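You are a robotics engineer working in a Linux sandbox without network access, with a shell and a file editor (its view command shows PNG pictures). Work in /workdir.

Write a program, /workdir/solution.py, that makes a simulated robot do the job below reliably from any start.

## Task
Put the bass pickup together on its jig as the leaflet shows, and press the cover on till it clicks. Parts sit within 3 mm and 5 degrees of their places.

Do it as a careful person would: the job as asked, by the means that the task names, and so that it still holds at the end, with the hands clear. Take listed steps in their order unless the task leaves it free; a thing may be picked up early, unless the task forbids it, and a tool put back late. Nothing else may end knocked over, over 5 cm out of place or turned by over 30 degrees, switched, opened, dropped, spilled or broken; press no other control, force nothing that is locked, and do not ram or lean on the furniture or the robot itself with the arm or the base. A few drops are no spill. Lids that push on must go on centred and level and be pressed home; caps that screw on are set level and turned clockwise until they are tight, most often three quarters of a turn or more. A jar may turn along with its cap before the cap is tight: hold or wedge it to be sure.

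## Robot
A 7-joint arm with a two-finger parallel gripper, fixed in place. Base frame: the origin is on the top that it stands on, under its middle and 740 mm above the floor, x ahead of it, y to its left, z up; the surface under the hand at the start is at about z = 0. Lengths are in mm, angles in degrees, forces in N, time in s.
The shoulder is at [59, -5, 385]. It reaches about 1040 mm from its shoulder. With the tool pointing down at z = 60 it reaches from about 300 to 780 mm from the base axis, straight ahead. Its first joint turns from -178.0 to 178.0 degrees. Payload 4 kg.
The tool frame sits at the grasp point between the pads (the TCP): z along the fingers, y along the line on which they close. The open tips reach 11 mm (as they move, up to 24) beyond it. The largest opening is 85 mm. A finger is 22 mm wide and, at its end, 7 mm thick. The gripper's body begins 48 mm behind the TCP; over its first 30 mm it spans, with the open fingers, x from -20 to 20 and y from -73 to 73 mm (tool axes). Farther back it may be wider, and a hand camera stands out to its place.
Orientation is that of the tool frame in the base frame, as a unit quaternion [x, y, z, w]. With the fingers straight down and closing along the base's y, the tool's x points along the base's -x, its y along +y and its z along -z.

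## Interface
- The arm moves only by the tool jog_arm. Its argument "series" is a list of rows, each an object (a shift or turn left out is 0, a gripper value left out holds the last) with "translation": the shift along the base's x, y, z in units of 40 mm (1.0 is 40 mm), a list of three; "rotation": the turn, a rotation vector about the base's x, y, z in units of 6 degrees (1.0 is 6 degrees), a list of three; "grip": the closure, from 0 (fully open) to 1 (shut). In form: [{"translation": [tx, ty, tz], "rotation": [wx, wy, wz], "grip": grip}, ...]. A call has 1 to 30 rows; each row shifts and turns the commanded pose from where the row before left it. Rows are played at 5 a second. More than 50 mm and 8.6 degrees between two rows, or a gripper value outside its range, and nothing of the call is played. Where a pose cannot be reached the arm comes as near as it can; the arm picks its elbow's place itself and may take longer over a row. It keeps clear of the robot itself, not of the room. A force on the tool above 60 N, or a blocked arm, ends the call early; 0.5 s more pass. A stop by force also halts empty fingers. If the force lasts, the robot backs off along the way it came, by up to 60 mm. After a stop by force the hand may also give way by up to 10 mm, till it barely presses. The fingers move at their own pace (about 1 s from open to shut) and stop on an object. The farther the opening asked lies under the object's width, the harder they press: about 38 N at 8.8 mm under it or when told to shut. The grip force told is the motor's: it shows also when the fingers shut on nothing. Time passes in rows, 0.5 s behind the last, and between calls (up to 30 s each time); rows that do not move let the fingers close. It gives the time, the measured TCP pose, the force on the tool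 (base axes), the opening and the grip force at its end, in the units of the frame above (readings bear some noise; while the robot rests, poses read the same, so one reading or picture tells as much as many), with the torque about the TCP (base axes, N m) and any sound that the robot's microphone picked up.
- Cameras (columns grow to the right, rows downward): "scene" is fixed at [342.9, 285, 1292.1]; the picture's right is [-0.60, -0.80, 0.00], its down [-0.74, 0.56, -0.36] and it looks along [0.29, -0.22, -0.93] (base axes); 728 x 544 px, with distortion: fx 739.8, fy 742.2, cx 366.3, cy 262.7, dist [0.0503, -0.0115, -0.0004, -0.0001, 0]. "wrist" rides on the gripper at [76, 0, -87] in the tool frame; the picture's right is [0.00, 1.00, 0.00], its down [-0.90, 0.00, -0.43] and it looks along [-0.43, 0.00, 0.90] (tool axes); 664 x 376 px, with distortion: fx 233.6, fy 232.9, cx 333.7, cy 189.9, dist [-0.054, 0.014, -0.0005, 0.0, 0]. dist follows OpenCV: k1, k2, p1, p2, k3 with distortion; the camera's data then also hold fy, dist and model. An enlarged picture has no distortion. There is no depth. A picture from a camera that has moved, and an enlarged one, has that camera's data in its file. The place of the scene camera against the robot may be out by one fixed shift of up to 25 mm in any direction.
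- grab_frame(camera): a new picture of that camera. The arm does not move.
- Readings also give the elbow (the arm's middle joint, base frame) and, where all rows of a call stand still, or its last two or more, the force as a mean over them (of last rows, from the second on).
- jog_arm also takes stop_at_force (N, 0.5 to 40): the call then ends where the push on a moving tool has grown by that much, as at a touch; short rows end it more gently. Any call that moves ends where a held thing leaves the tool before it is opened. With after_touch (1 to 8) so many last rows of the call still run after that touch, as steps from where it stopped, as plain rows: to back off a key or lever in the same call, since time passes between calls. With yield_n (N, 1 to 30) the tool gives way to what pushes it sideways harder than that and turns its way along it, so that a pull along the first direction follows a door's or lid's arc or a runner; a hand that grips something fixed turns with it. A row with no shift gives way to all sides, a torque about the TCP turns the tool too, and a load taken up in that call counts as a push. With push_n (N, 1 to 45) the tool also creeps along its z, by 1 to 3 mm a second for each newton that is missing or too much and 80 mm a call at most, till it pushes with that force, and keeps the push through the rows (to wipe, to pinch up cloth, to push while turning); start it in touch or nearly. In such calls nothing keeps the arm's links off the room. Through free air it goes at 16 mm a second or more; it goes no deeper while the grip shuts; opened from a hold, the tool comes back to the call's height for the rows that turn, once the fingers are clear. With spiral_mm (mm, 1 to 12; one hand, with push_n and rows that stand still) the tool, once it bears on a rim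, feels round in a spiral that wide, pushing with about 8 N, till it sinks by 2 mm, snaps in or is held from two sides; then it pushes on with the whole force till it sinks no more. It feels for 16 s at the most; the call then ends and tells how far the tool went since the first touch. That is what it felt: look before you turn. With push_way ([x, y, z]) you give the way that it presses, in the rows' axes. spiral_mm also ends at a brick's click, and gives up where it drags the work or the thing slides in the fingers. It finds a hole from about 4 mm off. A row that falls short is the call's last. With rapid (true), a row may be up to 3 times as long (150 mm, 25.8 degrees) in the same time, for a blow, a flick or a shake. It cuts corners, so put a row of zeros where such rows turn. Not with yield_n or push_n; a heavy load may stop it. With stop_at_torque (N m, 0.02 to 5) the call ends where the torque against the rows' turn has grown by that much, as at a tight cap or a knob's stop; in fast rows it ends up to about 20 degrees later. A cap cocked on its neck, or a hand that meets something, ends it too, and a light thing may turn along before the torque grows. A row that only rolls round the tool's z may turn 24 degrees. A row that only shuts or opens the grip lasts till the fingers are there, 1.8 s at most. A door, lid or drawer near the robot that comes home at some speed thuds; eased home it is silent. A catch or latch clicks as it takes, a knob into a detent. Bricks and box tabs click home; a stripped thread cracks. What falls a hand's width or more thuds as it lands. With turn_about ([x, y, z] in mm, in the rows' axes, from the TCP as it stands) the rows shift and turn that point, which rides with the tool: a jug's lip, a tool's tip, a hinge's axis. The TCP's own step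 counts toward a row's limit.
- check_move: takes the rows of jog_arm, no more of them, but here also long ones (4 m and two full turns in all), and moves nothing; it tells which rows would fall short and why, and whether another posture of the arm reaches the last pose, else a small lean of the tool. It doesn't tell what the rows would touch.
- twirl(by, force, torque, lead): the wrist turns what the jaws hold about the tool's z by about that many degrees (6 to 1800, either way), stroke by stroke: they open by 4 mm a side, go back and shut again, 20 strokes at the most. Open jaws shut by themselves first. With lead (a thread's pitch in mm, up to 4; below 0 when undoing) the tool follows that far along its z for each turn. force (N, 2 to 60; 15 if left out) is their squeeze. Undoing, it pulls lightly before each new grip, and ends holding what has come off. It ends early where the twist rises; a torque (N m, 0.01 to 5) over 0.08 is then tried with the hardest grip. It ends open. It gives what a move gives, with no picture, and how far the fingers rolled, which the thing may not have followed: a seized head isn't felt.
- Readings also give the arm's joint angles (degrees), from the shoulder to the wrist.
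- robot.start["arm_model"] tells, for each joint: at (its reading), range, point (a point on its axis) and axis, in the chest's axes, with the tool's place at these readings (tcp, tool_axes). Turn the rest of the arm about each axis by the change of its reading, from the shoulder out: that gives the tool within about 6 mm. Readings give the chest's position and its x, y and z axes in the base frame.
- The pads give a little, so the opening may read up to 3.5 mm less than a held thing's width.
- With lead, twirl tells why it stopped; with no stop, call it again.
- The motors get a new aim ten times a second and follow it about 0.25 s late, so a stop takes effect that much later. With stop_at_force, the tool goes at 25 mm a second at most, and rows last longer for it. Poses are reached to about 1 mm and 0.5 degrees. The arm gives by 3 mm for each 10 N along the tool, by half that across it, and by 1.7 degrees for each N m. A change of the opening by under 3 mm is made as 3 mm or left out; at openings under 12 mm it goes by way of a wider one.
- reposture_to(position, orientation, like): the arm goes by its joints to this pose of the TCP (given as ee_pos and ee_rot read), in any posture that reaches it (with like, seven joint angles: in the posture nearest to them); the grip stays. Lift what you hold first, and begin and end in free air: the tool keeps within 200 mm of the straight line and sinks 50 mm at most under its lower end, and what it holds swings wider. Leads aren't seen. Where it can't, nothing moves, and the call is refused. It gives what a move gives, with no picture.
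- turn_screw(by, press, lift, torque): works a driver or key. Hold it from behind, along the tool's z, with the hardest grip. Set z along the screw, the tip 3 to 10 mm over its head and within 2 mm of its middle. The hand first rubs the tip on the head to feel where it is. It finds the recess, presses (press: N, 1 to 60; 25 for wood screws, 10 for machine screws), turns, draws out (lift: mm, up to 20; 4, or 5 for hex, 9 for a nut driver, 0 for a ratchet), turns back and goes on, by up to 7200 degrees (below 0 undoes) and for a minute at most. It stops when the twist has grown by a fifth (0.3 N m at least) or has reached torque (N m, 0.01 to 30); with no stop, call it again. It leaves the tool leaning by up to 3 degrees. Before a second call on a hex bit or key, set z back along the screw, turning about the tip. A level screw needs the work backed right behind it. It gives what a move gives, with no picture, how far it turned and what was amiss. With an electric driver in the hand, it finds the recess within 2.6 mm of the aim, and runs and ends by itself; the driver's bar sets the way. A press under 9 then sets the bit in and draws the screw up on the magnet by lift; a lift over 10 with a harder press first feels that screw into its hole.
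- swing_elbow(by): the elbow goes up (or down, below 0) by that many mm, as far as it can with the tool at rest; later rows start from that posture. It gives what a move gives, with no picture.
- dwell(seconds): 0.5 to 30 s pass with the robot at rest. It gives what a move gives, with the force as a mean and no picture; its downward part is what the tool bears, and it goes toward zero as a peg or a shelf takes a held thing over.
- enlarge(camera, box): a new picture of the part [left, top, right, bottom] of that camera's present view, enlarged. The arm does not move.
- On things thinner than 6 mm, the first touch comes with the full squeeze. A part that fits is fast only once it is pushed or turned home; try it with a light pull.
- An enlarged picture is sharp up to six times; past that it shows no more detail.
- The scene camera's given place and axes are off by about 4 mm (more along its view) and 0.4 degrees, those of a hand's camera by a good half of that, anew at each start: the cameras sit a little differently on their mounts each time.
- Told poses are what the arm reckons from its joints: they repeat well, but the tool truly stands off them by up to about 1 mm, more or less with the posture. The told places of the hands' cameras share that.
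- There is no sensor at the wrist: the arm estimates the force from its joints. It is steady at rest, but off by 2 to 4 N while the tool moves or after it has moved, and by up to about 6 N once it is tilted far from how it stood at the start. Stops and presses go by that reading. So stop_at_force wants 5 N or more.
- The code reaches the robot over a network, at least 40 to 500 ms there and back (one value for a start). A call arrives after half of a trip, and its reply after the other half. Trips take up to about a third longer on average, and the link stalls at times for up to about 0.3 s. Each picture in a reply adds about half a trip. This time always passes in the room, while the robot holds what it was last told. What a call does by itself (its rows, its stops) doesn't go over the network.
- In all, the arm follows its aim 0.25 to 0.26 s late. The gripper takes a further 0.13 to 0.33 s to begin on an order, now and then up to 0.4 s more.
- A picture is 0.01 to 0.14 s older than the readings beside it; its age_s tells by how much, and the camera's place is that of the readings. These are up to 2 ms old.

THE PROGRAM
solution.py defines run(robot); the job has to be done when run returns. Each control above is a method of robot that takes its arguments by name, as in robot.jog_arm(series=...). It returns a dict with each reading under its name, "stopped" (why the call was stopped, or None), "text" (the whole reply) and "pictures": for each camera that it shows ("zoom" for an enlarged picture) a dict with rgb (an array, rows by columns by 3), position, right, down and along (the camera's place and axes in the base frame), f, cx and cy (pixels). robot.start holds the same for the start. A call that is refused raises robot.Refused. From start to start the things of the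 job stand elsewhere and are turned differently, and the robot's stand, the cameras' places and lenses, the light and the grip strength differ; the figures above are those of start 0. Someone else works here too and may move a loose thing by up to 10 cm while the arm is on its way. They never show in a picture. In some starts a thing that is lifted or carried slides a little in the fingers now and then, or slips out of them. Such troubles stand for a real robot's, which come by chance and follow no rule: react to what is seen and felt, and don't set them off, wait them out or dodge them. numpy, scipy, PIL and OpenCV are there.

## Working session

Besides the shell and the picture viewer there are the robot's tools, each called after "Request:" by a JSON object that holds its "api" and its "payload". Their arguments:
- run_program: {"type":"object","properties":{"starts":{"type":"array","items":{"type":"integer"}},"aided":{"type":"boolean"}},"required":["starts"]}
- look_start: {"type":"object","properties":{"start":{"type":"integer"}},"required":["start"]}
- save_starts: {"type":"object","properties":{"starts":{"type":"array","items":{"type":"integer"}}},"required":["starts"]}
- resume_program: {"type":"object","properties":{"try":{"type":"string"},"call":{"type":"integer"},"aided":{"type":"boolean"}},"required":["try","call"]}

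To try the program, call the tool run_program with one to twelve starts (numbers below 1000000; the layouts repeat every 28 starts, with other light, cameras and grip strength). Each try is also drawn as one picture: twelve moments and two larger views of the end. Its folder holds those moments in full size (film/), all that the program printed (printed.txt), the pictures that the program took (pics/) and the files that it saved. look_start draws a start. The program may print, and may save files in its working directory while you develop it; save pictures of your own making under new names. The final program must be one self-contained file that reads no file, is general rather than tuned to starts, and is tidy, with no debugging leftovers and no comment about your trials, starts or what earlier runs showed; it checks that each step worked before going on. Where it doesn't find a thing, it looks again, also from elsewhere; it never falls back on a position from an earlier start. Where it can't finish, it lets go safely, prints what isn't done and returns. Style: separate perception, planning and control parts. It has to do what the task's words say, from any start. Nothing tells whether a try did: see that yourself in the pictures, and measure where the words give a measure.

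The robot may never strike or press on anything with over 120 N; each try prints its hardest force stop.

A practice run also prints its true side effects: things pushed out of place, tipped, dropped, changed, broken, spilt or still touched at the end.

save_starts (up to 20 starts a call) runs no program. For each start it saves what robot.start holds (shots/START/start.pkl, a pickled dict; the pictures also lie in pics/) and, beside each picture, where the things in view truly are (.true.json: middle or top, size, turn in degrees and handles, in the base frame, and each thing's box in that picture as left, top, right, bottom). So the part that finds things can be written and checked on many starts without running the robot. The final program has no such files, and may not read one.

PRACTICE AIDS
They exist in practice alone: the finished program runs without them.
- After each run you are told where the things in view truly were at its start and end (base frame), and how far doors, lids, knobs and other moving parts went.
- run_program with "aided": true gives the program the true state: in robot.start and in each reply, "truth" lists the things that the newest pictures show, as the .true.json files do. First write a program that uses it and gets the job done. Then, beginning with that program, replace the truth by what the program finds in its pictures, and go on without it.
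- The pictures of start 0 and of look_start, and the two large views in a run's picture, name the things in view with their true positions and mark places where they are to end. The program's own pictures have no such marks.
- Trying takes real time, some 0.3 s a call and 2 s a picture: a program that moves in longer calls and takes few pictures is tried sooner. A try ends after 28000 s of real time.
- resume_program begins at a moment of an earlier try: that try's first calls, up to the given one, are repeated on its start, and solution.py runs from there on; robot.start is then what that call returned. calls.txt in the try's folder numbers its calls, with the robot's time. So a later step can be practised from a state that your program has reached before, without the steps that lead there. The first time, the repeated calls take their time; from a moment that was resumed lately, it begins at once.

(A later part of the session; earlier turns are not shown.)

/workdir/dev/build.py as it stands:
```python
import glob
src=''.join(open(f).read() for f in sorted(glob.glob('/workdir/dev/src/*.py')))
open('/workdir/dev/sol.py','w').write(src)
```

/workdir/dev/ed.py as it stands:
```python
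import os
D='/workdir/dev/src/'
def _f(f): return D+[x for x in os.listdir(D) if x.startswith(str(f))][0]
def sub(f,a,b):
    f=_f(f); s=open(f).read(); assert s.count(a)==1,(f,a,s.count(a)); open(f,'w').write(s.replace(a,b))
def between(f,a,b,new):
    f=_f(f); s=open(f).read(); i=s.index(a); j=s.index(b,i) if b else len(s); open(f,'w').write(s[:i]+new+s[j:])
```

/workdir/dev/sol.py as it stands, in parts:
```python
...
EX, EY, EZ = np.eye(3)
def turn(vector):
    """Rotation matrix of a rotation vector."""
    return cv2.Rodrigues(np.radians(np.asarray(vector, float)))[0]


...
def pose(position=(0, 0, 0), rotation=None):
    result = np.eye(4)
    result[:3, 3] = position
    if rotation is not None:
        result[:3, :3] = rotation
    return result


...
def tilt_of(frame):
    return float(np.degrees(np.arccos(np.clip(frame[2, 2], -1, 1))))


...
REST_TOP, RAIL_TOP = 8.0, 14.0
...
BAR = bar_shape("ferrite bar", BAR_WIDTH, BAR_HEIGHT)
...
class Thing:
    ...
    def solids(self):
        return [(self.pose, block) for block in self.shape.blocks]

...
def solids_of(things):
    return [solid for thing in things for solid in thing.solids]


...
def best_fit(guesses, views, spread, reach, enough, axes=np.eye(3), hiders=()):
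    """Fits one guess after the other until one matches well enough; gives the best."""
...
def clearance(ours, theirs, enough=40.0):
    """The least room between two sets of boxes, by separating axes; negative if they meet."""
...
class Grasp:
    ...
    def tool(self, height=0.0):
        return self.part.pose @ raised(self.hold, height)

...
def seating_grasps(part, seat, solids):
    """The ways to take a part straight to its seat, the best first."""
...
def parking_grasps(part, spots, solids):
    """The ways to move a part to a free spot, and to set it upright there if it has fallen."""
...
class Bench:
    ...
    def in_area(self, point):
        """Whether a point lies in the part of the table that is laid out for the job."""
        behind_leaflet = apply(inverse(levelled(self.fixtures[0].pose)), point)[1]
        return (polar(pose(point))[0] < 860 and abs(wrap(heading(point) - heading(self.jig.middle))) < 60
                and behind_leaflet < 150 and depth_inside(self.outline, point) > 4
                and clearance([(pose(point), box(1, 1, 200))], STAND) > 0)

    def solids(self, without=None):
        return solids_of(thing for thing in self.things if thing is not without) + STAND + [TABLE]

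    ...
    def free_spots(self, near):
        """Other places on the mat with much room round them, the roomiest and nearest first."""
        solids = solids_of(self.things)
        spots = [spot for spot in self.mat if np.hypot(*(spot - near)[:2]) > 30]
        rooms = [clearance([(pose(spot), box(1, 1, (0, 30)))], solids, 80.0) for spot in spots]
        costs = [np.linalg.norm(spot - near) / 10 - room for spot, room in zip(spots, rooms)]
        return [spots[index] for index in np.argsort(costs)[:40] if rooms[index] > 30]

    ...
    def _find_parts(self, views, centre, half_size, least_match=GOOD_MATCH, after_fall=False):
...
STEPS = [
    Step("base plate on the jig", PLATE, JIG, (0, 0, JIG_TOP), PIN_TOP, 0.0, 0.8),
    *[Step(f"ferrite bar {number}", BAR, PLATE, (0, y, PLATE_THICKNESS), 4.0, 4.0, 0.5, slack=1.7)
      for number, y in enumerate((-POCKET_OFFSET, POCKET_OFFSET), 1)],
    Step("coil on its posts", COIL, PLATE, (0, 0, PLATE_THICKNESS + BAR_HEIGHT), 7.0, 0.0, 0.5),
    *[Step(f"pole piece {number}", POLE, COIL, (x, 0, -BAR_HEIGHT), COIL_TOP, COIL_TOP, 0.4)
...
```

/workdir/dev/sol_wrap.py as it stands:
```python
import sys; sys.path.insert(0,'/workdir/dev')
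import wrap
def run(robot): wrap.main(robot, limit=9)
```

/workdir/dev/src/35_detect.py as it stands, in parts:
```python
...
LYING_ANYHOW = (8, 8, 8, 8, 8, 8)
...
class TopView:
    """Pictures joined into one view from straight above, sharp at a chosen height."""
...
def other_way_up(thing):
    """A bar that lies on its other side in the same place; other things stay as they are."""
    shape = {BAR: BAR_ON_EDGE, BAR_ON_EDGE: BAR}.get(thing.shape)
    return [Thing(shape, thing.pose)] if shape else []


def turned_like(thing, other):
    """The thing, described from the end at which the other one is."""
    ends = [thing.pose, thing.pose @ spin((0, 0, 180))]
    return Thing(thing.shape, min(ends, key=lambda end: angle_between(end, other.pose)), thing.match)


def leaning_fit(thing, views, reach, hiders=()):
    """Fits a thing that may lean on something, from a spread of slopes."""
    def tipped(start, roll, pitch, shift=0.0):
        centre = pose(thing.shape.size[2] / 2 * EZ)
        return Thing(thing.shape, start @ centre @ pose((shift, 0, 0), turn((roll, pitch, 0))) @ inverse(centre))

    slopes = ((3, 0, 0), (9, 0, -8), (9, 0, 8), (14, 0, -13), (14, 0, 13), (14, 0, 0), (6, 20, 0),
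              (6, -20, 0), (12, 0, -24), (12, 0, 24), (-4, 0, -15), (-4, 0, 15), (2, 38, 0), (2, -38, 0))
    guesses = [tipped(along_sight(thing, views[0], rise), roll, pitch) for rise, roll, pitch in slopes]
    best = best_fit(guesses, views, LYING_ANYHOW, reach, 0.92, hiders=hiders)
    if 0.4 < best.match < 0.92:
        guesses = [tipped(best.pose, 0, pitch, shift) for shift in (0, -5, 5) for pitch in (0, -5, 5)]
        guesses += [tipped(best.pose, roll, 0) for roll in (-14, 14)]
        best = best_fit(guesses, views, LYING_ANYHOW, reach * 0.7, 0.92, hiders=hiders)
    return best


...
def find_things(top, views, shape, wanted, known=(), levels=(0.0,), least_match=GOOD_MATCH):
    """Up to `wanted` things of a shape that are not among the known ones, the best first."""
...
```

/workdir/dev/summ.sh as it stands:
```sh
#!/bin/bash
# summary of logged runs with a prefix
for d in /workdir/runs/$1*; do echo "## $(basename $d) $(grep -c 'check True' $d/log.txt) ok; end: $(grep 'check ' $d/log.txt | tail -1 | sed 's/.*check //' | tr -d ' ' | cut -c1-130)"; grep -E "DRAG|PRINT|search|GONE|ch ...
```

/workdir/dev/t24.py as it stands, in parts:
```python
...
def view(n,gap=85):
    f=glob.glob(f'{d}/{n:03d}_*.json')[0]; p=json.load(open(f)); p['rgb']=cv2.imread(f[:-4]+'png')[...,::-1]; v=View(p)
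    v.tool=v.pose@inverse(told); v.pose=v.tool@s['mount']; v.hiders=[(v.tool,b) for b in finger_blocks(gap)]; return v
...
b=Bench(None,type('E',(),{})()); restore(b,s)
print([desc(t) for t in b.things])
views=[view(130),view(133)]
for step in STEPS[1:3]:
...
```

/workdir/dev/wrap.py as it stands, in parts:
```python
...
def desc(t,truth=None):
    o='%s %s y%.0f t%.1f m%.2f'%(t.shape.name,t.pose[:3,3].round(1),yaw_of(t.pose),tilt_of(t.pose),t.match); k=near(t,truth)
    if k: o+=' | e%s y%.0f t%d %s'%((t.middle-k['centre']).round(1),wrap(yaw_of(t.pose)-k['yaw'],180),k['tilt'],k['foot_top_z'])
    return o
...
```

View /workdir/s26b.png

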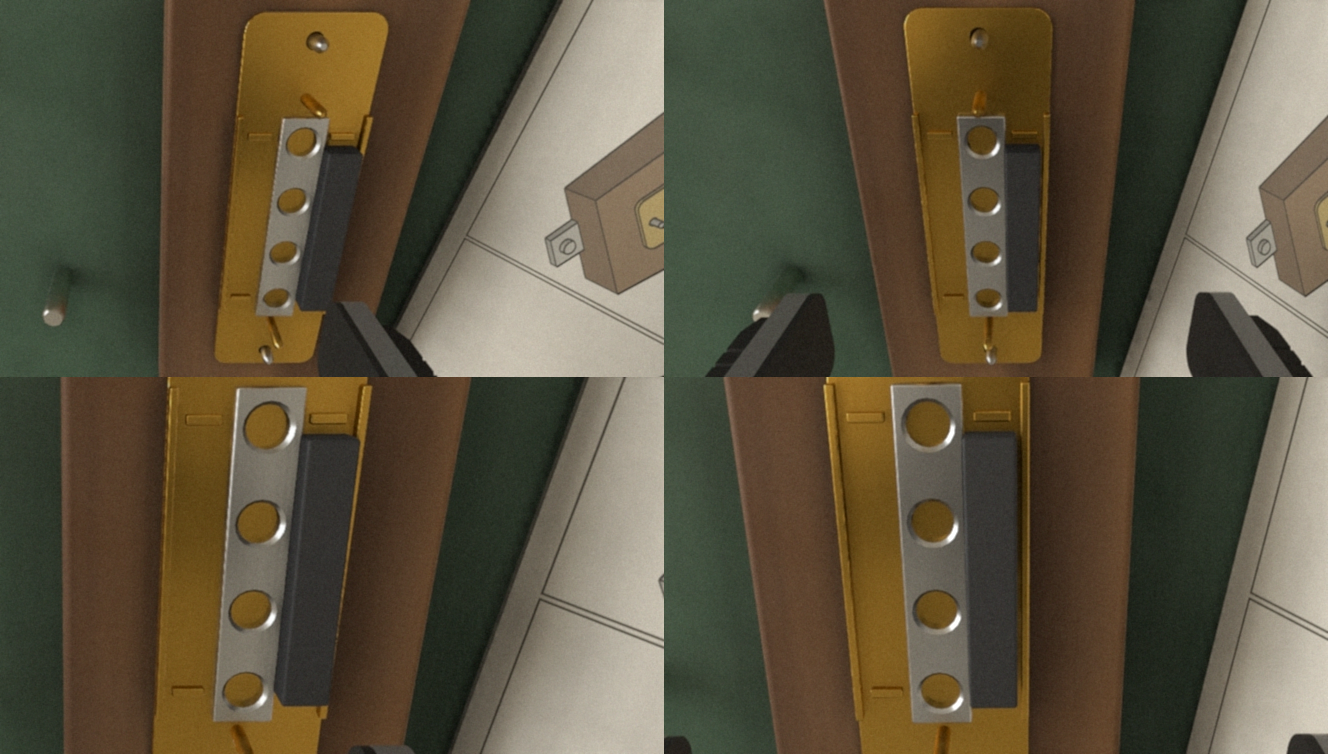

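```bash
cd /workdir && python3 - <<'E'
s=open('dev/t24.py').read()
s=s[:s.index("views=[view(130)")]
s+='''
b.loose=[t for t in b.loose if not(t.shape is BAR and t.pose[1,3]>0)]
views=[view(n) for n in (166,167,169,170,172,173)]
print([v.tool[:3,3].round() for v in views])
place=np.array([290,-290,4.])
b._find_parts(views,place,190,after_fall=True)
for t in b.loose:
    if t.kind is BAR:
        print(desc(t),b.in_area(t.middle))
        seat=b.built[1].pose@pose(STEPS[1].place)
        print(len(seating_grasps(t,seat,b.solids(t))),len(list(parking_grasps(t,b.free_spots(t.middle),b.solids(t)))),clearance(t.solids,solids_of(b.fixtures[:1]),200))
top=TopView(views,place,190)
print([desc(t) for t in find_things(top,views,BAR,3,b.built+b.fixtures,(RAIL_TOP,0),0.3)])
cv2.imwrite('s26c.png',np.vstack([np.hstack([v.rgb[...,::-1] for v in views[i:i+2]]) for i in(0,2,4)]))
'''
open('dev/t25.py','w').write(s)
E
python3 dev/t25.py
```

```text
[32, 66, 109, 155, 195, 232, 269, 309, 349]
['jig [ 594.8 -139.8    0.4] y0 t0.0 m0.99', 'base plate [ 595.4 -139.8   20.4] y1 t0.0 m0.00', 'leaflet [ 584.  -204.9    0.9] y173 t62.9 m0.89', 'parts rest [781.9 -44.4  -0.4] y-177 t0.0 m0.87', 'drilled block [414.5  25.7   0.1] y0 t0.0 m0.66', 'coil [222.4  24.3   1. ] y125 t1.8 m0.73', 'cover [406.1 -96.3   0.5] y72 t0.0 m0.84', 'ferrite bar [778.8  10.2  12.5] y0 t6.1 m0.97', 'ferrite bar [781.1 -31.7  13.9] y-0 t16.5 m0.79', 'pole piece [646.5  46.   -0. ] y-0 t0.0 m0.78', 'pole piece [648.3 -23.    0. ] y-0 t0.0 m0.80', 'pole piece [558.4 -61.6   0. ] y-0 t0.0 m0.83', 'pole piece [667.3  83.3   0. ] y-0 t0.0 m0.95']
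[array([ 233., -286.,  160.]), array([ 233., -286.,  160.]), array([ 349., -168.,  160.]), array([ 349., -168.,  160.]), array([ 298., -234.,  222.]), array([ 298., -235.,  222.])]
ferrite bar [781.1 -31.7  13.9] y-0 t16.5 m0.79 True
6 6 179.62413046244995
ferrite bar [ 289.  -226.7    4. ] y46 t82.8 m0.74 True
0 0 62.56259921208334
['ferrite bar [ 289.  -226.7    4. ] y46 t82.8 m0.74', 'ferrite bar [ 290.3 -227.7    9.8] y48 t81.0 m0.64', 'ferrite bar [ 287.1 -226.5   13.7] y46 t0.0 m0.44']Traceback (most recent call last):
  File "/workdir/dev/t25.py", line 31, in <module>
    cv2.imwrite('s26c.png',np.vstack([np.hstack([v.rgb[...,::-1] for v in views[i:i+2]]) for i in(0,2,4)]))
                                      ~~~~~~~~~^^^^^^^^^^^^^^^^^^^^^^^^^^^^^^^^^^^^^^^^^
    return _nx.concatenate(arrs, 1, dtype=dtype, casting=casting)
           ~~~~~~~~~~~~~~~^^^^^^^^^^^^^^^^^^^^^^^^^^^^^^^^^^^^^^^
ValueError: all the input array dimensions except for the concatenation axis must match exactly, but along dimension 0, the array at index 0 has size 376 and the array at index 1 has size 377
```

View /workdir/s26c.png

```text
The path /workdir/s26c.png does not exist. Please provide a valid path.
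```

```bash
cd /workdir && python3 - <<'E'
import sys; sys.path.insert(0,'/workdir/dev')
from ed import sub, between
sub('35','''def turned_like(thing, other):''','''def on_its_face(thing):
    """A bar, described from the face that it rests on; other things stay as they are."""
    shapes = [each.shape for each in [thing] + other_way_up(thing)]
    ways = [Thing(shape, pose(thing.middle, thing.pose[:3, :3] @ turn(90 * quarter * EX))
                  @ pose(-shape.size[2] / 2 * EZ), thing.match) for quarter, shape in enumerate(2 * shapes)]
    return min(ways, key=lambda way: tilt_of(way.pose)) if thing.kind is BAR else thing


def turned_like(thing, other):''')
sub('35','''        best = best_fit(guesses, views, LYING_ANYHOW, reach * 0.7, 0.92, hiders=hiders)
    return best
''','''        best = best_fit(guesses, views, LYING_ANYHOW, reach * 0.7, 0.92, hiders=hiders)
    return on_its_face(best)
''')
E
python3 dev/build.py; sed -i '/imwrite/d' dev/t25.py; python3 dev/t25.py | tail -5; python3 - <<'E'
import cv2,numpy as np
d='/workdir/runs/051_start26/pics/'
cv2.imwrite('/workdir/s26c.png',np.hstack([cv2.resize(cv2.imread(d+f'{n}_zoom.png')[110:270,230:460],None,fx=2.2,fy=2.2,interpolation=cv2.INTER_CUBIC) for n in (167,170,173)]))
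E
```

```text
ferrite bar [781.1 -31.7  13.9] y-0 t16.5 m0.79 True
6 6 179.62413046244995
ferrite bar on its edge [ 285.6 -223.6   -0.4] y46 t7.4 m0.74 True
0 3 62.596260706738974
['ferrite bar on its edge [ 285.6 -223.6   -0.4] y46 t7.4 m0.74', 'ferrite bar [ 292.1 -221.8   14.1] y45 t0.0 m0.34']
```

View /workdir/s26c.png

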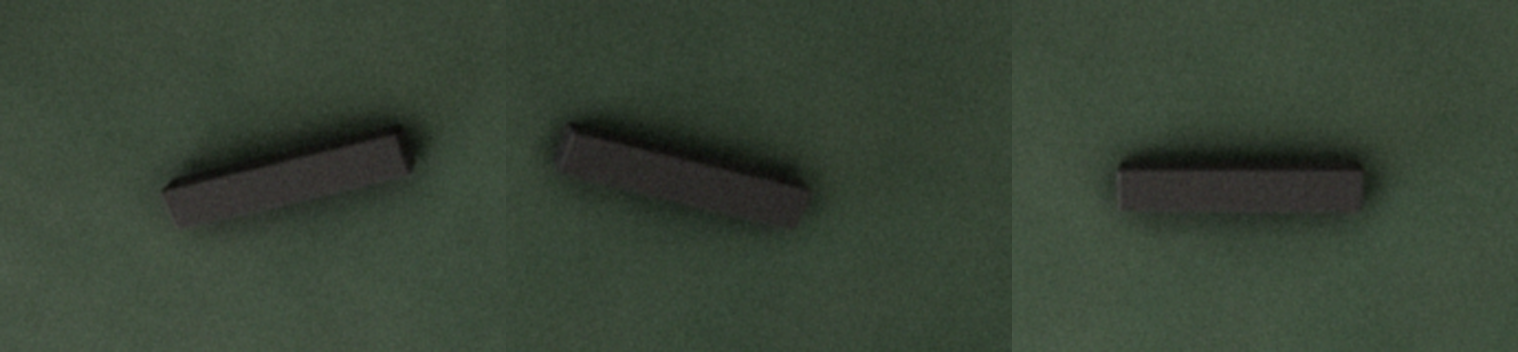

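```bash
cd /workdir && cp dev/sol_wrap.py solution.py
```

```text
(no output)
```

Request:
{"api": "run_program", "payload": {"starts": [201,210,211,212,213,214,215,216,217,218,220,222], "aided": true}}

```text
start 201: the program ran to its end; ended at 1138 s after 715 calls; force stops 0; side effects: none; picture: runs/053_start201/film.png
truly, at the start (base frame, mm): pickup base plate middle [400.0, -419.0, 9.0], turned 54.0 degrees; ferrite bar middle [491.0, -486.0, 18.0], turned 136.0 degrees; ferrite bar middle [519.0, -457.0, 18.0], turned 136.0 degrees; pole piece middle [295.0, -399.0, 13.0], turned 143.0 degrees; pole piece middle [168.0, -214.0, 13.0], turned -28.0 degrees; pole piece middle [461.0, -347.0, 13.0], turned 126.0 degrees; pole piece middle [124.0, -239.0, 13.0], turned 160.0 degrees; wound coil middle [326.0, -330.0, 7.0], turned -43.0 degrees; pickup cover middle [25.0, -280.0, 12.0], turned -46.0 degrees; drilled block middle [240.0, -205.0, 7.0], turned 135.0 degrees
truly, at the end (base frame, mm): pickup base plate middle [251.0, -449.0, 29.0], turned 135.0 degrees; pole piece middle [258.0, -456.0, 35.0], turned -152.0 degrees; pole piece middle [231.0, -429.0, 35.0], turned -11.0 degrees; pole piece middle [271.0, -469.0, 35.0], turned 124.0 degrees; pole piece middle [244.0, -442.0, 35.0], turned -169.0 degrees; wound coil middle [251.0, -449.0, 37.0], turned -45.0 degrees; pickup cover middle [251.0, -449.0, 34.0], turned -45.0 degrees; leaflet middle [163.0, -607.0, 133.0], turned 144.0 degrees; parts rest middle [480.0, -496.0, 8.0], turned 136.0 degrees; drilled block middle [240.0, -205.0, 7.0], turned 135.0 degrees

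start 210: the program ran to its end; ended at 628 s after 369 calls; force stops 0; side effects: none; picture: runs/053_start210/film.png
truly, at the start (base frame, mm): pickup base plate middle [518.0, 55.0, 9.0], turned 128.0 degrees; ferrite bar middle [730.0, 19.0, 18.0], turned 176.0 degrees; ferrite bar middle [733.0, 59.0, 18.0], turned 176.0 degrees; pole piece middle [223.0, -109.0, 13.0], turned -76.0 degrees; pole piece middle [611.0, 85.0, 13.0], turned 14.0 degrees; pole piece middle [231.0, -158.0, 13.0], turned 128.0 degrees; pole piece middle [346.0, 69.0, 13.0], turned 150.0 degrees; wound coil middle [489.0, -24.0, 7.0], turned -123.0 degrees; pickup cover middle [390.0, -127.0, 12.0], turned 98.0 degrees; leaflet middle [595.0, -389.0, 133.0], turned -171.0 degrees; drilled block middle [365.0, 25.0, 7.0], turned 180.0 degrees; parts rest middle [729.0, 4.0, 8.0], turned 176.0 degrees
truly, at the end (base frame, mm): pickup base plate middle [545.0, -140.0, 29.0], turned 180.0 degrees; pole piece middle [573.0, -140.0, 35.0], turned -78.0 degrees; pole piece middle [517.0, -140.0, 35.0], turned -4.0 degrees; pole piece middle [555.0, -140.0, 35.0], turned 167.0 degrees; pole piece middle [536.0, -140.0, 35.0], turned 90.0 degrees; wound coil middle [545.0, -141.0, 37.0], turned 180.0 degrees; pickup cover middle [545.0, -140.0, 34.0], turned 180.0 degrees; leaflet middle [595.0, -389.0, 133.0], turned -171.0 degrees; parts rest middle [729.0, 4.0, 8.0], turned 176.0 degrees; drilled block middle [365.0, 25.0, 7.0], turned 180.0 degrees

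start 211: the program ran to its end; ended at 710 s after 382 calls; force stops 0; side effects: none; picture: runs/053_start211/film.png
truly, at the start (base frame, mm): pickup base plate middle [602.0, -216.0, 13.0], turned 37.0 degrees; ferrite bar middle [689.0, -99.0, 18.0], turned 157.0 degrees; ferrite bar middle [704.0, -62.0, 18.0], turned 157.0 degrees; pole piece middle [525.0, 226.0, 13.0], turned -167.0 degrees; pole piece middle [554.0, -50.0, 13.0], turned -4.0 degrees; pole piece middle [615.0, 147.0, 13.0], turned -117.0 degrees; pole piece middle [639.0, 130.0, 13.0], turned -155.0 degrees; wound coil middle [573.0, 46.0, 7.0], turned 63.0 degrees; pickup cover middle [361.0, 183.0, 12.0], turned -4.0 degrees; leaflet middle [377.0, -277.0, 133.0], turned 140.0 degrees; drilled block middle [488.0, 184.0, 7.0], turned 135.0 degrees; parts rest middle [683.0, -113.0, 8.0], turned 157.0 degrees
truly, at the end (base frame, mm): pickup base plate middle [499.0, -60.0, 29.0], turned -45.0 degrees; pole piece middle [519.0, -80.0, 35.0], turned 126.0 degrees; pole piece middle [479.0, -40.0, 35.0], turned -101.0 degrees; pole piece middle [492.0, -54.0, 35.0], turned -169.0 degrees; pole piece middle [506.0, -67.0, 35.0], turned 171.0 degrees; wound coil middle [499.0, -60.0, 37.0], turned -45.0 degrees; pickup cover middle [499.0, -60.0, 34.0], turned -45.0 degrees; leaflet middle [377.0, -277.0, 133.0], turned 140.0 degrees; parts rest middle [683.0, -113.0, 8.0], turned 157.0 degrees; drilled block middle [488.0, 184.0, 7.0], turned 135.0 degrees

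start 212: the program ran to its end; ended at 626 s after 375 calls; force stops 0; side effects: none; picture: runs/053_start212/film.png
truly, at the start (base frame, mm): pickup base plate middle [715.0, 54.0, 13.0], turned 11.0 degrees; ferrite bar middle [820.0, 18.0, 18.0], turned 151.0 degrees; ferrite bar middle [839.0, 53.0, 18.0], turned 151.0 degrees; pole piece middle [396.0, -88.0, 13.0], turned 85.0 degrees; pole piece middle [449.0, -63.0, 13.0], turned 38.0 degrees; pole piece middle [646.0, -23.0, 13.0], turned -74.0 degrees; pole piece middle [499.0, -54.0, 13.0], turned 44.0 degrees; wound coil middle [516.0, -8.0, 7.0], turned -10.0 degrees; pickup cover middle [475.0, -134.0, 12.0], turned -163.0 degrees; drilled block middle [465.0, 75.0, 7.0], turned 180.0 degrees; leaflet middle [674.0, -330.0, 133.0], turned -180.0 degrees; parts rest middle [813.0, 5.0, 8.0], turned 151.0 degrees
truly, at the end (base frame, mm): pickup base plate middle [645.0, -90.0, 29.0], turned 0.0 degrees; pole piece middle [617.0, -90.0, 35.0], turned 101.0 degrees; pole piece middle [636.0, -90.0, 35.0], turned 55.0 degrees; pole piece middle [674.0, -90.0, 35.0], turned -12.0 degrees; pole piece middle [655.0, -90.0, 35.0], turned 42.0 degrees; wound coil middle [646.0, -90.0, 37.0], turned 0.0 degrees; pickup cover middle [645.0, -90.0, 34.0], turned 180.0 degrees; leaflet middle [674.0, -330.0, 133.0], turned -180.0 degrees; parts rest middle [813.0, 5.0, 8.0], turned 151.0 degrees; drilled block middle [465.0, 75.0, 7.0], turned 180.0 degrees

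start 213: the program ran to its end; ended at 676 s after 374 calls; force stops 0; side effects: none; picture: runs/053_start213/film.png
truly, at the start (base frame, mm): pickup base plate middle [427.0, 428.0, 9.0], turned 95.0 degrees; ferrite bar middle [623.0, 562.0, 18.0], turned -120.0 degrees; ferrite bar middle [589.0, 582.0, 18.0], turned -120.0 degrees; pole piece middle [354.0, 321.0, 13.0], turned -107.0 degrees; pole piece middle [394.0, 222.0, 13.0], turned 59.0 degrees; pole piece middle [410.0, 202.0, 13.0], turned 48.0 degrees; pole piece middle [356.0, 242.0, 13.0], turned 145.0 degrees; wound coil middle [522.0, 481.0, 7.0], turned -41.0 degrees; pickup cover middle [474.0, 225.0, 12.0], turned -23.0 degrees; drilled block middle [311.0, 346.0, 7.0], turned -135.0 degrees; leaflet middle [750.0, 213.0, 133.0], turned -125.0 degrees; black pickup middle [233.0, -85.0, 13.0], turned -133.0 degrees
truly, at the end (base frame, mm): pickup base plate middle [555.0, 357.0, 29.0], turned 45.0 degrees; pole piece middle [535.0, 337.0, 35.0], turned -101.0 degrees; pole piece middle [562.0, 364.0, 35.0], turned 124.0 degrees; pole piece middle [576.0, 377.0, 35.0], turned 54.0 degrees; pole piece middle [549.0, 350.0, 35.0], turned 145.0 degrees; wound coil middle [555.0, 357.0, 37.0], turned 45.0 degrees; pickup cover middle [555.0, 357.0, 34.0], turned 45.0 degrees; leaflet middle [750.0, 213.0, 133.0], turned -125.0 degrees; parts rest middle [636.0, 554.0, 8.0], turned -120.0 degrees; drilled block middle [311.0, 346.0, 7.0], turned -135.0 degrees

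start 214: the program ran to its end; ended at 634 s after 399 calls; force stops 0; side effects: none; picture: runs/053_start214/film.png
truly, at the start (base frame, mm): pickup base plate middle [608.0, 57.0, 9.0], turned 28.0 degrees; ferrite bar middle [814.0, 57.0, 18.0], turned 180.0 degrees; ferrite bar middle [814.0, 97.0, 18.0], turned 180.0 degrees; pole piece middle [528.0, -49.0, 13.0], turned 80.0 degrees; pole piece middle [420.0, 133.0, 13.0], turned -4.0 degrees; pole piece middle [698.0, -23.0, 13.0], turned 37.0 degrees; pole piece middle [416.0, -131.0, 13.0], turned -9.0 degrees; wound coil middle [308.0, -63.0, 7.0], turned 2.0 degrees; pickup cover middle [490.0, -146.0, 12.0], turned 11.0 degrees; stop tailpiece middle [95.0, -315.0, 8.0], turned 176.0 degrees; black pickup middle [105.0, -175.0, 13.0], turned -178.0 degrees; leaflet middle [667.0, -338.0, 133.0], turned 176.0 degrees; bridge middle [20.0, -310.0, 7.0], turned -177.0 degrees; cream pickup middle [25.0, -170.0, 13.0], turned 175.0 degrees
truly, at the end (base frame, mm): pickup base plate middle [645.0, -90.0, 29.0], turned 0.0 degrees; pole piece middle [655.0, -90.0, 35.0], turned 79.0 degrees; pole piece middle [617.0, -90.0, 35.0], turned -12.0 degrees; pole piece middle [673.0, -90.0, 35.0], turned 102.0 degrees; pole piece middle [636.0, -90.0, 35.0], turned 11.0 degrees; wound coil middle [645.0, -90.0, 37.0], turned 0.0 degrees; pickup cover middle [645.0, -90.0, 34.0], turned 0.0 degrees; leaflet middle [667.0, -338.0, 133.0], turned 176.0 degrees; parts rest middle [814.0, 42.0, 8.0], turned 180.0 degrees; drilled block middle [465.0, 75.0, 7.0], turned 180.0 degrees
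pole piece 4: the part slipped out of the fingers

start 215: the program ran to its end; ended at 556 s after 363 calls; force stops 0; side effects: none; picture: runs/053_start215/film.png
truly, at the start (base frame, mm): pickup base plate middle [603.0, 29.0, 9.0], turned 64.0 degrees; ferrite bar middle [746.0, 69.0, 18.0], turned -172.0 degrees; ferrite bar middle [741.0, 108.0, 18.0], turned -172.0 degrees; pole piece middle [319.0, 7.0, 13.0], turned -147.0 degrees; pole piece middle [485.0, 29.0, 13.0], turned -18.0 degrees; pole piece middle [276.0, 0.0, 13.0], turned 130.0 degrees; pole piece middle [408.0, -143.0, 13.0], turned -55.0 degrees; wound coil middle [510.0, 94.0, 7.0], turned -163.0 degrees; pickup cover middle [332.0, -71.0, 12.0], turned 22.0 degrees; leaflet middle [487.0, -333.0, 133.0], turned 175.0 degrees
truly, at the end (base frame, mm): pickup base plate middle [546.0, -90.0, 29.0], turned 0.0 degrees; pole piece middle [517.0, -90.0, 35.0], turned -145.0 degrees; pole piece middle [536.0, -90.0, 35.0], turned -10.0 degrees; pole piece middle [574.0, -90.0, 35.0], turned 123.0 degrees; pole piece middle [555.0, -90.0, 35.0], turned -34.0 degrees; wound coil middle [546.0, -90.0, 37.0], turned 180.0 degrees; pickup cover middle [546.0, -90.0, 34.0], turned 0.0 degrees; leaflet middle [487.0, -333.0, 133.0], turned 175.0 degrees; drilled block middle [365.0, 75.0, 7.0], turned 180.0 degrees; parts rest middle [748.0, 54.0, 8.0], turned -172.0 degrees

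start 216: the program ran to its end; ended at 688 s after 370 calls; force stops 0; side effects: none; picture: runs/053_start216/film.png
truly, at the start (base frame, mm): pickup base plate middle [570.0, 18.0, 9.0], turned -44.0 degrees; ferrite bar middle [727.0, -59.0, 18.0], turned 133.0 degrees; ferrite bar middle [756.0, -32.0, 18.0], turned 133.0 degrees; pole piece middle [475.0, 126.0, 13.0], turned -14.0 degrees; pole piece middle [510.0, 87.0, 13.0], turned -14.0 degrees; pole piece middle [392.0, 225.0, 13.0], turned 146.0 degrees; pole piece middle [553.0, 102.0, 13.0], turned -163.0 degrees; wound coil middle [618.0, 57.0, 7.0], turned 176.0 degrees; pickup cover middle [373.0, 167.0, 12.0], turned -51.0 degrees; drilled block middle [488.0, 184.0, 7.0], turned 135.0 degrees
truly, at the end (base frame, mm): pickup base plate middle [498.0, -60.0, 29.0], turned -45.0 degrees; pole piece middle [518.0, -80.0, 35.0], turned -79.0 degrees; pole piece middle [478.0, -39.0, 35.0], turned -80.0 degrees; pole piece middle [491.0, -53.0, 35.0], turned 79.0 degrees; pole piece middle [505.0, -66.0, 35.0], turned 143.0 degrees; wound coil middle [498.0, -59.0, 37.0], turned 135.0 degrees; pickup cover middle [498.0, -60.0, 34.0], turned -46.0 degrees; leaflet middle [374.0, -161.0, 133.0], turned 130.0 degrees; parts rest middle [716.0, -70.0, 8.0], turned 133.0 degrees; drilled block middle [488.0, 184.0, 7.0], turned 135.0 degrees

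start 217: the program ran to its end; ended at 1731 s after 802 calls; force stops 0; side effects: none; picture: runs/053_start217/film.png
truly, at the start (base frame, mm): pickup base plate middle [681.0, -184.0, 14.0], turned -40.0 degrees; ferrite bar middle [678.0, -60.0, 18.0], turned -172.0 degrees; ferrite bar middle [673.0, -20.0, 18.0], turned -172.0 degrees; pole piece middle [510.0, -67.0, 13.0], turned 136.0 degrees; pole piece middle [416.0, 10.0, 13.0], turned 107.0 degrees; pole piece middle [444.0, 10.0, 13.0], turned -123.0 degrees; pole piece middle [316.0, 24.0, 4.0], turned -164.0 degrees; wound coil middle [156.0, -85.0, 7.0], turned 145.0 degrees; pickup cover middle [280.0, -177.0, 12.0], turned 160.0 degrees; parts rest middle [680.0, -75.0, 8.0], turned -172.0 degrees; drilled block middle [288.0, -28.0, 7.0], turned -164.0 degrees
truly, at the end (base frame, mm): pickup base plate middle [495.0, -140.0, 29.0], turned 0.0 degrees; ferrite bar middle [496.0, -128.0, 26.0], turned 0.0 degrees; pole piece middle [510.0, -67.0, 13.0], turned 136.0 degrees; pole piece middle [469.0, -81.0, 13.0], turned 103.0 degrees; pole piece middle [467.0, -140.0, 35.0], turned -126.0 degrees; pole piece middle [316.0, 24.0, 4.0], turned -164.0 degrees; wound coil middle [496.0, -140.0, 37.0], turned 180.0 degrees; pickup cover middle [280.0, -177.0, 12.0], turned 160.0 degrees; parts rest middle [681.0, -81.0, 8.0], turned -172.0 degrees; drilled block middle [288.0, -28.0, 7.0], turned -164.0 degrees; leaflet middle [471.0, -380.0, 133.0], turned -175.0 degrees
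base plate on the jig: the part slipped out of the fingers
base plate on the jig: the fingers did not close well on the base plate
ferrite bar 1: the part slipped out of the fingers
ferrite bar 2: the fingers did not close well on the ferrite bar
ferrite bar 2: the fingers did not close well on the ferrite bar on its edge
pole piece 2: the part slipped out of the fingers

start 218: the program ran to its end; ended at 678 s after 403 calls; force stops 0; side effects: none; picture: runs/053_start218/film.png
truly, at the start (base frame, mm): pickup base plate middle [637.0, 7.0, 19.0], turned 106.0 degrees; ferrite bar middle [831.0, -37.0, 18.0], turned -157.0 degrees; ferrite bar middle [815.0, 0.0, 18.0], turned -157.0 degrees; pole piece middle [702.0, -10.0, 13.0], turned 172.0 degrees; pole piece middle [318.0, -104.0, 13.0], turned -110.0 degrees; pole piece middle [678.0, -212.0, 13.0], turned -22.0 degrees; pole piece middle [356.0, -62.0, 13.0], turned -74.0 degrees; wound coil middle [616.0, -12.0, 7.0], turned -67.0 degrees; pickup cover middle [502.0, -80.0, 12.0], turned 69.0 degrees; leaflet middle [679.0, -390.0, 133.0], turned -168.0 degrees
truly, at the end (base frame, mm): pickup base plate middle [645.0, -140.0, 29.0], turned 180.0 degrees; pole piece middle [617.0, -140.0, 35.0], turned 169.0 degrees; pole piece middle [655.0, -141.0, 35.0], turned -105.0 degrees; pole piece middle [674.0, -141.0, 35.0], turned -23.0 degrees; pole piece middle [636.0, -141.0, 35.0], turned -56.0 degrees; wound coil middle [645.0, -140.0, 37.0], turned 0.0 degrees; pickup cover middle [645.0, -140.0, 34.0], turned 0.0 degrees; leaflet middle [679.0, -390.0, 133.0], turned -168.0 degrees; parts rest middle [836.0, -51.0, 8.0], turned -157.0 degrees; drilled block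 middle [465.0, 25.0, 7.0], turned 180.0 degrees

start 220: the program ran to its end; ended at 669 s after 373 calls; force stops 0; side effects: none; picture: runs/053_start220/film.png
truly, at the start (base frame, mm): pickup base plate middle [719.0, -116.0, 9.0], turned -34.0 degrees; ferrite bar middle [712.0, 70.0, 18.0], turned 175.0 degrees; ferrite bar middle [715.0, 110.0, 18.0], turned 175.0 degrees; pole piece middle [371.0, -20.0, 13.0], turned -69.0 degrees; pole piece middle [500.0, 57.0, 13.0], turned 24.0 degrees; pole piece middle [433.0, -33.0, 13.0], turned -36.0 degrees; pole piece middle [404.0, -16.0, 13.0], turned 40.0 degrees; wound coil middle [367.0, -144.0, 7.0], turned 131.0 degrees; pickup cover middle [511.0, 113.0, 12.0], turned 165.0 degrees; leaflet middle [592.0, -346.0, 133.0], turned 167.0 degrees; drilled block middle [365.0, 75.0, 7.0], turned 180.0 degrees
truly, at the end (base frame, mm): pickup base plate middle [545.0, -90.0, 29.0], turned 0.0 degrees; pole piece middle [536.0, -90.0, 35.0], turned -72.0 degrees; pole piece middle [574.0, -90.0, 35.0], turned 34.0 degrees; pole piece middle [555.0, -90.0, 35.0], turned -33.0 degrees; pole piece middle [517.0, -90.0, 35.0], turned 32.0 degrees; wound coil middle [545.0, -90.0, 37.0], turned 180.0 degrees; pickup cover middle [545.0, -90.0, 34.0], turned -180.0 degrees; leaflet middle [592.0, -346.0, 133.0], turned 167.0 degrees; parts rest middle [711.0, 55.0, 8.0], turned 175.0 degrees; drilled block middle [365.0, 75.0, 7.0], turned 180.0 degrees

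start 222: the program ran to its end; ended at 831 s after 482 calls; force stops 0; side effects: none; picture: runs/053_start222/film.png
truly, at the start (base frame, mm): pickup base plate middle [551.0, 3.0, 9.0], turned 166.0 degrees; ferrite bar middle [781.0, -31.0, 18.0], turned -177.0 degrees; ferrite bar middle [779.0, 9.0, 18.0], turned -177.0 degrees; pole piece middle [649.0, -23.0, 13.0], turned -124.0 degrees; pole piece middle [668.0, 83.0, 13.0], turned 137.0 degrees; pole piece middle [559.0, -62.0, 13.0], turned 143.0 degrees; pole piece middle [647.0, 46.0, 13.0], turned 58.0 degrees; wound coil middle [222.0, 25.0, 7.0], turned 124.0 degrees; pickup cover middle [406.0, -96.0, 12.0], turned 72.0 degrees; drilled block middle [415.0, 25.0, 7.0], turned 180.0 degrees; parts rest middle [782.0, -46.0, 8.0], turned -177.0 degrees
truly, at the end (base frame, mm): pickup base plate middle [595.0, -140.0, 29.0], turned 180.0 degrees; pole piece middle [567.0, -140.0, 35.0], turned -124.0 degrees; pole piece middle [624.0, -140.0, 35.0], turned 124.0 degrees; pole piece middle [605.0, -140.0, 35.0], turned 147.0 degrees; pole piece middle [586.0, -140.0, 35.0], turned 56.0 degrees; wound coil middle [595.0, -140.0, 37.0], turned 180.0 degrees; pickup cover middle [595.0, -140.0, 34.0], turned 180.0 degrees; leaflet middle [571.0, -301.0, 133.0], turned 173.0 degrees; parts rest middle [782.0, -46.0, 8.0], turned -177.0 degrees; drilled block middle [415.0, 25.0, 7.0], turned 180.0 degrees
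```

```bash
cd /workdir && cp dev/plain_v8.py solution.py && dev/summ.sh 053 200
```

```text
## 053_start201 9 ok; end: Truepla[20,37]bar[22,30]bar[22,30]pie[22,48]pie[22,48]pie[22,48]pie[22,48]coi[30,44]cov[22,47]
193  351 check False pla[20, 37] bar[22, 32] bar[22, 30] coi[29, 47]
227  402 check False pla[20, 37] bar[22, 32] bar[22, 30] coi[29, 47]
264  453 check False pla[20, 37] bar[22, 32] bar[22, 30] coi[29, 47]
298  503 check False pla[20, 37] bar[22, 32] bar[22, 30] coi[29, 47]
338  559 check False pla[20, 37] bar[22, 32] bar[22, 30] coi[29, 47]
375  611 check False pla[20, 37] bar[22, 32] bar[22, 30] coi[29, 47]
415  666 check False pla[20, 37] bar[22, 32] bar[22, 30] coi[29, 47]
463  731 check False pla[20, 37] bar[22, 32] bar[22, 30] coi[29, 47]
497  780 check False pla[20, 37] bar[22, 32] bar[22, 30] coi[29, 47]
## 053_start210 9 ok; end: Truepla[20,37]bar[22,30]bar[22,30]pie[22,48]pie[22,48]pie[22,48]pie[22,48]coi[30,44]cov[22,47]
## 053_start211 9 ok; end: Truepla[20,37]bar[22,30]bar[22,30]pie[22,48]pie[22,48]pie[22,48]pie[22,48]coi[30,44]cov[22,47]
## 053_start212 9 ok; end: Truepla[20,37]bar[22,30]bar[22,30]pie[22,48]pie[22,48]pie[22,48]pie[22,48]coi[30,44]cov[22,47]
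## 053_start213 9 ok; end: Truepla[20,37]bar[22,30]bar[22,30]pie[22,48]pie[22,48]pie[22,48]pie[22,48]coi[30,44]cov[22,47]
## 053_start214 9 ok; end: Truepla[20,37]bar[22,30]bar[22,30]pie[22,48]pie[22,48]pie[22,48]pie[22,48]coi[30,44]cov[22,47]
308  491 PRINT pole piece 4: the part slipped out of the fingers
323  511 search [697. -23.  46.] -> pole piece [695.9 -23.7  -0. ] y0 t0.0 m0.85 | e[-1.1 -0.7 -0. ] y-38 t0 [0.0, 26.0]
## 053_start215 9 ok; end: Truepla[20,37]bar[22,30]bar[22,30]pie[22,48]pie[22,48]pie[22,48]pie[22,48]coi[30,44]cov[22,47]
## 053_start216 9 ok; end: Truepla[20,37]bar[22,30]bar[22,30]pie[22,48]pie[22,48]pie[22,48]pie[22,48]coi[30,44]cov[22,47]
## 053_start217 5 ok; end: Falsepla[20,37]bar[22,30]bar[22,30]pie[22,48]coi[30,44]
123  341 PRINT base plate on the jig: the part slipped out of the fingers
137  362 search [ 562. -157.   45.] -> base plate [ 586.1 -160.8   18.7] y151 t16.6 m0.96 | e[-1.1  0.3 -4.5] y-0 t17 [0.0, 53.0]
157  400 PRINT base plate on the jig: the fingers did not close well on the base plate
169  419 search [ 587. -161.   21.] -> base plate [ 586.4 -160.5   18.5] y150 t16.4 m0.95 | e[-0.8  0.5 -4.6] y-0 t16 [0.0, 53.0]
225  513 PRINT ferrite bar 1: the part slipped out of the fingers
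239  534 search [654. -41.  40.] -> ferrite bar [678.7 -59.6  13.8] y8 t0.0 m0.90 | e[ 0.7  0.4 -0.2] y-0 t0 [14.0, 22.0]; ferrite bar [667.1  12.8  -0.2] y13 t2.0 m0.88 | e[ 0.1  0.6 -0.2] y-0 t180 [
300  646 PRINT ferrite bar 2: the fingers did not close well on the ferrite bar
312  665 search [667.  13.   4.] -> 
341  732 look_again GONE ferrite bar on its edge [ 506.7 -141.9   46.4] y-0 t21.2 m0.86 | e[10.6 10.9 25. ] y-0 t0 [22.0, 30.0]
429 1019 survey mat 165 jig(495,-139,0 t0 m0.99) base(495,-139,20 t0 m0.00) ferr(496,-151,22 t0 m0.00) leaf(464,-283,1 t62 m0.93) part(680,-73,0 t0 m0.84) dril(288,-27,0 t0 m0.69) coil(156,-83,0 t0 m0
429 1019 search [ 507. -140.   51.] -> 
443 1039 choose ferrite bar on its edge grip DRAG [-3. 21.  0.] end None cost 3.6 open 0 polar [603.   1.  33. -52.  -0.   5.]
468 1094 search [670.  -1.   3.] -> ferrite bar on its edge [668.7   5.4  -0.3] y11 t0.0 m0.89 | e[-0.3  0.4 -0.3] y-0 t90 [0.0, 10.0]
485 1128 PRINT ferrite bar 2: the fingers did not close well on the ferrite bar on its edge
497 1147 search [669.   5.   5.] -> ferrite bar on its edge [670.4   2.6  -0.4] y7 t0.0 m0.88 | e[ 0.4  0.6 -0.4] y0 t90 [0.0, 10.0]
525 1202 park [448.   0.  27.  -0.  -0.  11.]
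539 1224 search [520.   3.   5.] -> ferrite bar on its edge [520.2   2.5  -0.2] y90 t0.0 m0.84 | e[ 0.2  0.5 -0.2] y-0 t90 [0.0, 10.0]
567 1281 park [320. -68.  21.  93.  -0.  55.]
582 1307 search [ 191. -292.    7.] -> ferrite bar [ 189.3 -292.9   -0.1] y114 t0.0 m0.81 | e[ 0.3  0.1 -0.1] y-0 t0 [0.0, 8.0]
623 1401 check False pla[20, 37] bar[22, 30] bar[22, 32]
632 1416 search [ 494. -129.   28.] -> ferrite bar [ 494.3 -128.9   23.4] y-0 t4.4 m0.89 | e[0.4 0.4 0.3] y-0 t2 [22.0, 32.0]
638 1432 check False pla[20, 37] bar[22, 30] bar[22, 32]
770 1672 PRINT pole piece 2: the part slipped out of the fingers
781 1691 check False pla[20, 37] bar[22, 30] bar[22, 30] pie[22, 48] coi[30, 44]
792 1705 search [ 478. -109.   65.] -> pole piece [510.6 -66.5   0. ] y0 t0.0 m0.88 | e[0.6 0.5 0. ] y44 t0 [0.0, 26.0]; pole piece [469.4 -80.9   0. ] y-0 t0.0 m0.90 | e[0.4 0.1 0. ] y77 t0 [0.0, 26.
## 053_start218 9 ok; end: Truepla[20,37]bar[22,30]bar[22,30]pie[22,48]pie[22,48]pie[22,48]pie[22,48]coi[30,44]cov[22,47]
## 053_start220 9 ok; end: Truepla[20,37]bar[22,30]bar[22,30]pie[22,48]pie[22,48]pie[22,48]pie[22,48]coi[30,44]cov[22,47]
## 053_start222 9 ok; end: Truepla[20,37]bar[22,30]bar[22,30]pie[22,48]pie[22,48]pie[22,48]pie[22,48]coi[30,44]cov[22,47]
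131  244 park [511.   1.  21. -46.  -0.  49.]
146  265 search [580.   4.   6.] -> ferrite bar on its edge [577.2   5.6  -0.4] y45 t0.0 m0.92 | e[-0.7 -0.4 -0.4] y-1 t90 [0.0, 10.0]
170  317 park [321. -47.  21.  92.  -0.  49.]
188  349 search [ 288. -225.    6.] -> ferrite bar [ 286.5 -227.5   -0. ] y135 t0.0 m0.83 | e[ 0.5 -0.5 -0. ] y0 t180 [0.0, 8.0]
```

```bash
cd /workdir && grep -n -A48 "===== ferrite bar 1" runs/053_start201/log.txt | cut -c1-190; echo ...; sed -n '/ 463 /,/ 540 /p' runs/053_start201/log.txt | cut -c1-170 | head -40
```

```text
13: 73  165 ===== ferrite bar 1
14- 74  165 choose ferrite bar grip 0 end 0 cost 2.4 open 22 polar [652. -48.  39.   3.  -0.   1.]
15- 80  177 look_again ferrite bar [ 490.6 -485.4   14.6] y136 t0.0 m0.87 | e[-0.4  0.6  0.6] y-0 t0 [14.0, 22.0] mv 3.5
16- 86  187 feel -0.3 off [-0.1 -0.4] F [0.8, -0.1, 0.2]
17- 88  189 shut gap 9.9 force 39.3
18- 92  195 look_at_hold m0.73 d[-0.1 -0.  -0. ] r[-0.  0. -0.] | exy [-0.1  0.1] foot 36.1 vs [35.0, 43.0] t0
19- 96  201 lower 2.4 at [ 2.22 -1.02  3.56] r[-0.3  0.  -0.1]
20- 97  203 wipe want [-3.4 -3.4 -0. ] went [-0.9 -1.3 -1.2] F [3.7, 1.8, 3.7]
21- 98  205 lower 1.0 at [2.02 0.5  2.18] r[-0.5 -0.3  0.1]
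22-100  208 wipe want [ 3.6 -3.7  0. ] went [ 0.4 -0.5 -0.1] F [-2.6, 11.2, 13.7]
23-111  224 inspect m0.62 [-0.83  0.37  0.11] r[0.  0.  0.2]
24-111  224 check True pla[20, 37] bar[22, 32]
25-111  224 ===== ferrite bar 2
26-112  224 choose ferrite bar grip 0 end 0 cost 2.5 open 22 polar [650. -45.  38.  -1.  -3.   1.]
27-118  238 look_again ferrite bar [ 518.5 -456.7   14.2] y136 t0.0 m0.99 | e[-0.5  0.3  0.2] y-0 t0 [14.0, 22.0] mv 4.0
28-124  247 feel -0.1 off [-0.1  0.2] F [-0.2, -0.3, 0.6]
29-126  249 shut gap 9.9 force 38.7
30-130  256 look_at_hold m0.79 d[-0.3 -0.  -0. ] r[-0.  0. -0.] | exy [-0.6 -0.1] foot 36.6 vs [36.0, 44.0] t0
31-137  266 lower 1.7 at [2.15 0.84 2.83] r[ 0.2 -0.1 -0. ]
32-138  268 wipe want [3.4 3.4 0. ] went [ 0.5  0.1 -0.3] F [-4.3, -0.4, 9.7]
33-139  269 lower 0.9 at [ 1.47 -0.21  2.02] r[ 0.5  0.3 -0.3]
34-141  272 wipe want [ 3.7 -3.7  0. ] went [ 1.7 -1.6  0. ] F [-8.0, 5.3, 17.2]
35-152  288 inspect m0.81 [-0.71  0.03  0.21] r[ 0.  -0.  -0.3]
36-152  288 check True pla[20, 37] bar[22, 32] bar[22, 30]
37-152  288 ===== coil on its posts
38-153  288 choose coil grip 0 end 0 cost 2.0 open 52 polar [425. -51.  30.   8.  -7.  -1.]
39-159  301 look_again coil [ 325.8 -330.2    0.4] y137 t0.0 m0.83 | e[-0.2 -0.2  0.2] y-0 t0 [0.0, 14.0] mv 1.7
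40-160  301 choose coil grip 0 end 0 cost 0.0 open 52 polar [424. -51.  25.   8.   0.   0.]
41-166  312 look_again coil [ 325.6 -330.1    0.3] y137 t0.0 m0.91 | e[-0.4 -0.1  0.1] y-0 t0 [0.0, 14.0] mv 0.2
42-172  321 feel -0.5 off [-0.2 -0.7] F [-0.4, 0.1, -0.6]
43-174  324 shut gap 31.9 force 38.6
44-178  329 look_at_hold m0.89 d[-0.4  0.   0. ] r[0. 0. 0.] | exy [-0.2 -0.1] foot 46.9 vs [47.0, 61.0] t0
45-182  335 lower 2.1 at [-0.19 -0.07  2.12] r[-0.  -0.3 -0.3]
46-193  351 inspect m0.89 [-0.04 -0.01  0.94] r[ 0.5 -2.1  0.2]
47-193  351 check False pla[20, 37] bar[22, 32] bar[22, 30] coi[29, 47]
48-194  351 choose coil grip 0 end 0 cost 2.0 open 52 polar [490. -67.  62.  22.  -1.  -2.]
49-200  363 look_again coil [ 251.5 -449.6   31. ] y135 t2.1 m0.89 | e[-0.4  0.2 -0.2] y0 t2 [29.0, 47.0] mv 0.2
50-206  372 feel -0.2 off [0.2 0.3] F [-1.8, 0.5, -0.2]
51-208  375 shut gap 31.9 force 39.2
52-212  378 look_at_hold m0.92 d[-0.2  0.   0. ] r[ 0.  0. -0.] | exy [-0.7 -0.5] foot 46.9 vs [47.0, 61.0] t0
53-216  385 lower 1.5 at [0.37 0.23 1.55] r[-0.1 -0.4 -0.2]
54-227  402 inspect m0.89 [0.34 0.61 1.02] r[ 1.4 -2.   0.1]
55-227  402 check False pla[20, 37] bar[22, 32] bar[22, 30] coi[29, 47]
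56-228  402 choose coil grip 0 end 0 cost 2.0 open 52 polar [489. -67.  62.  22.  -1.  -2.]
57-234  413 look_again coil [ 250.8 -449.5   31.3] y135 t1.8 m0.87 | e[-0.   0.4  0.1] y0 t2 [29.0, 47.0] mv 0.2
58-240  422 feel 0.0 off [-0.7  0. ] F [-1.1, 0.3, 0.9]
59-242  425 shut gap 31.9 force 38.7
60-246  428 look_at_hold m0.89 d[-0.1  0.   0. ] r[0. 0. 0.] | exy [ 0.1 -0.4] foot 46.7 vs [46.0, 61.0] t0
61-253  437 lower 1.2 at [-0.02  0.11  1.17] r[-0.  -0.2  0.1]
...
```

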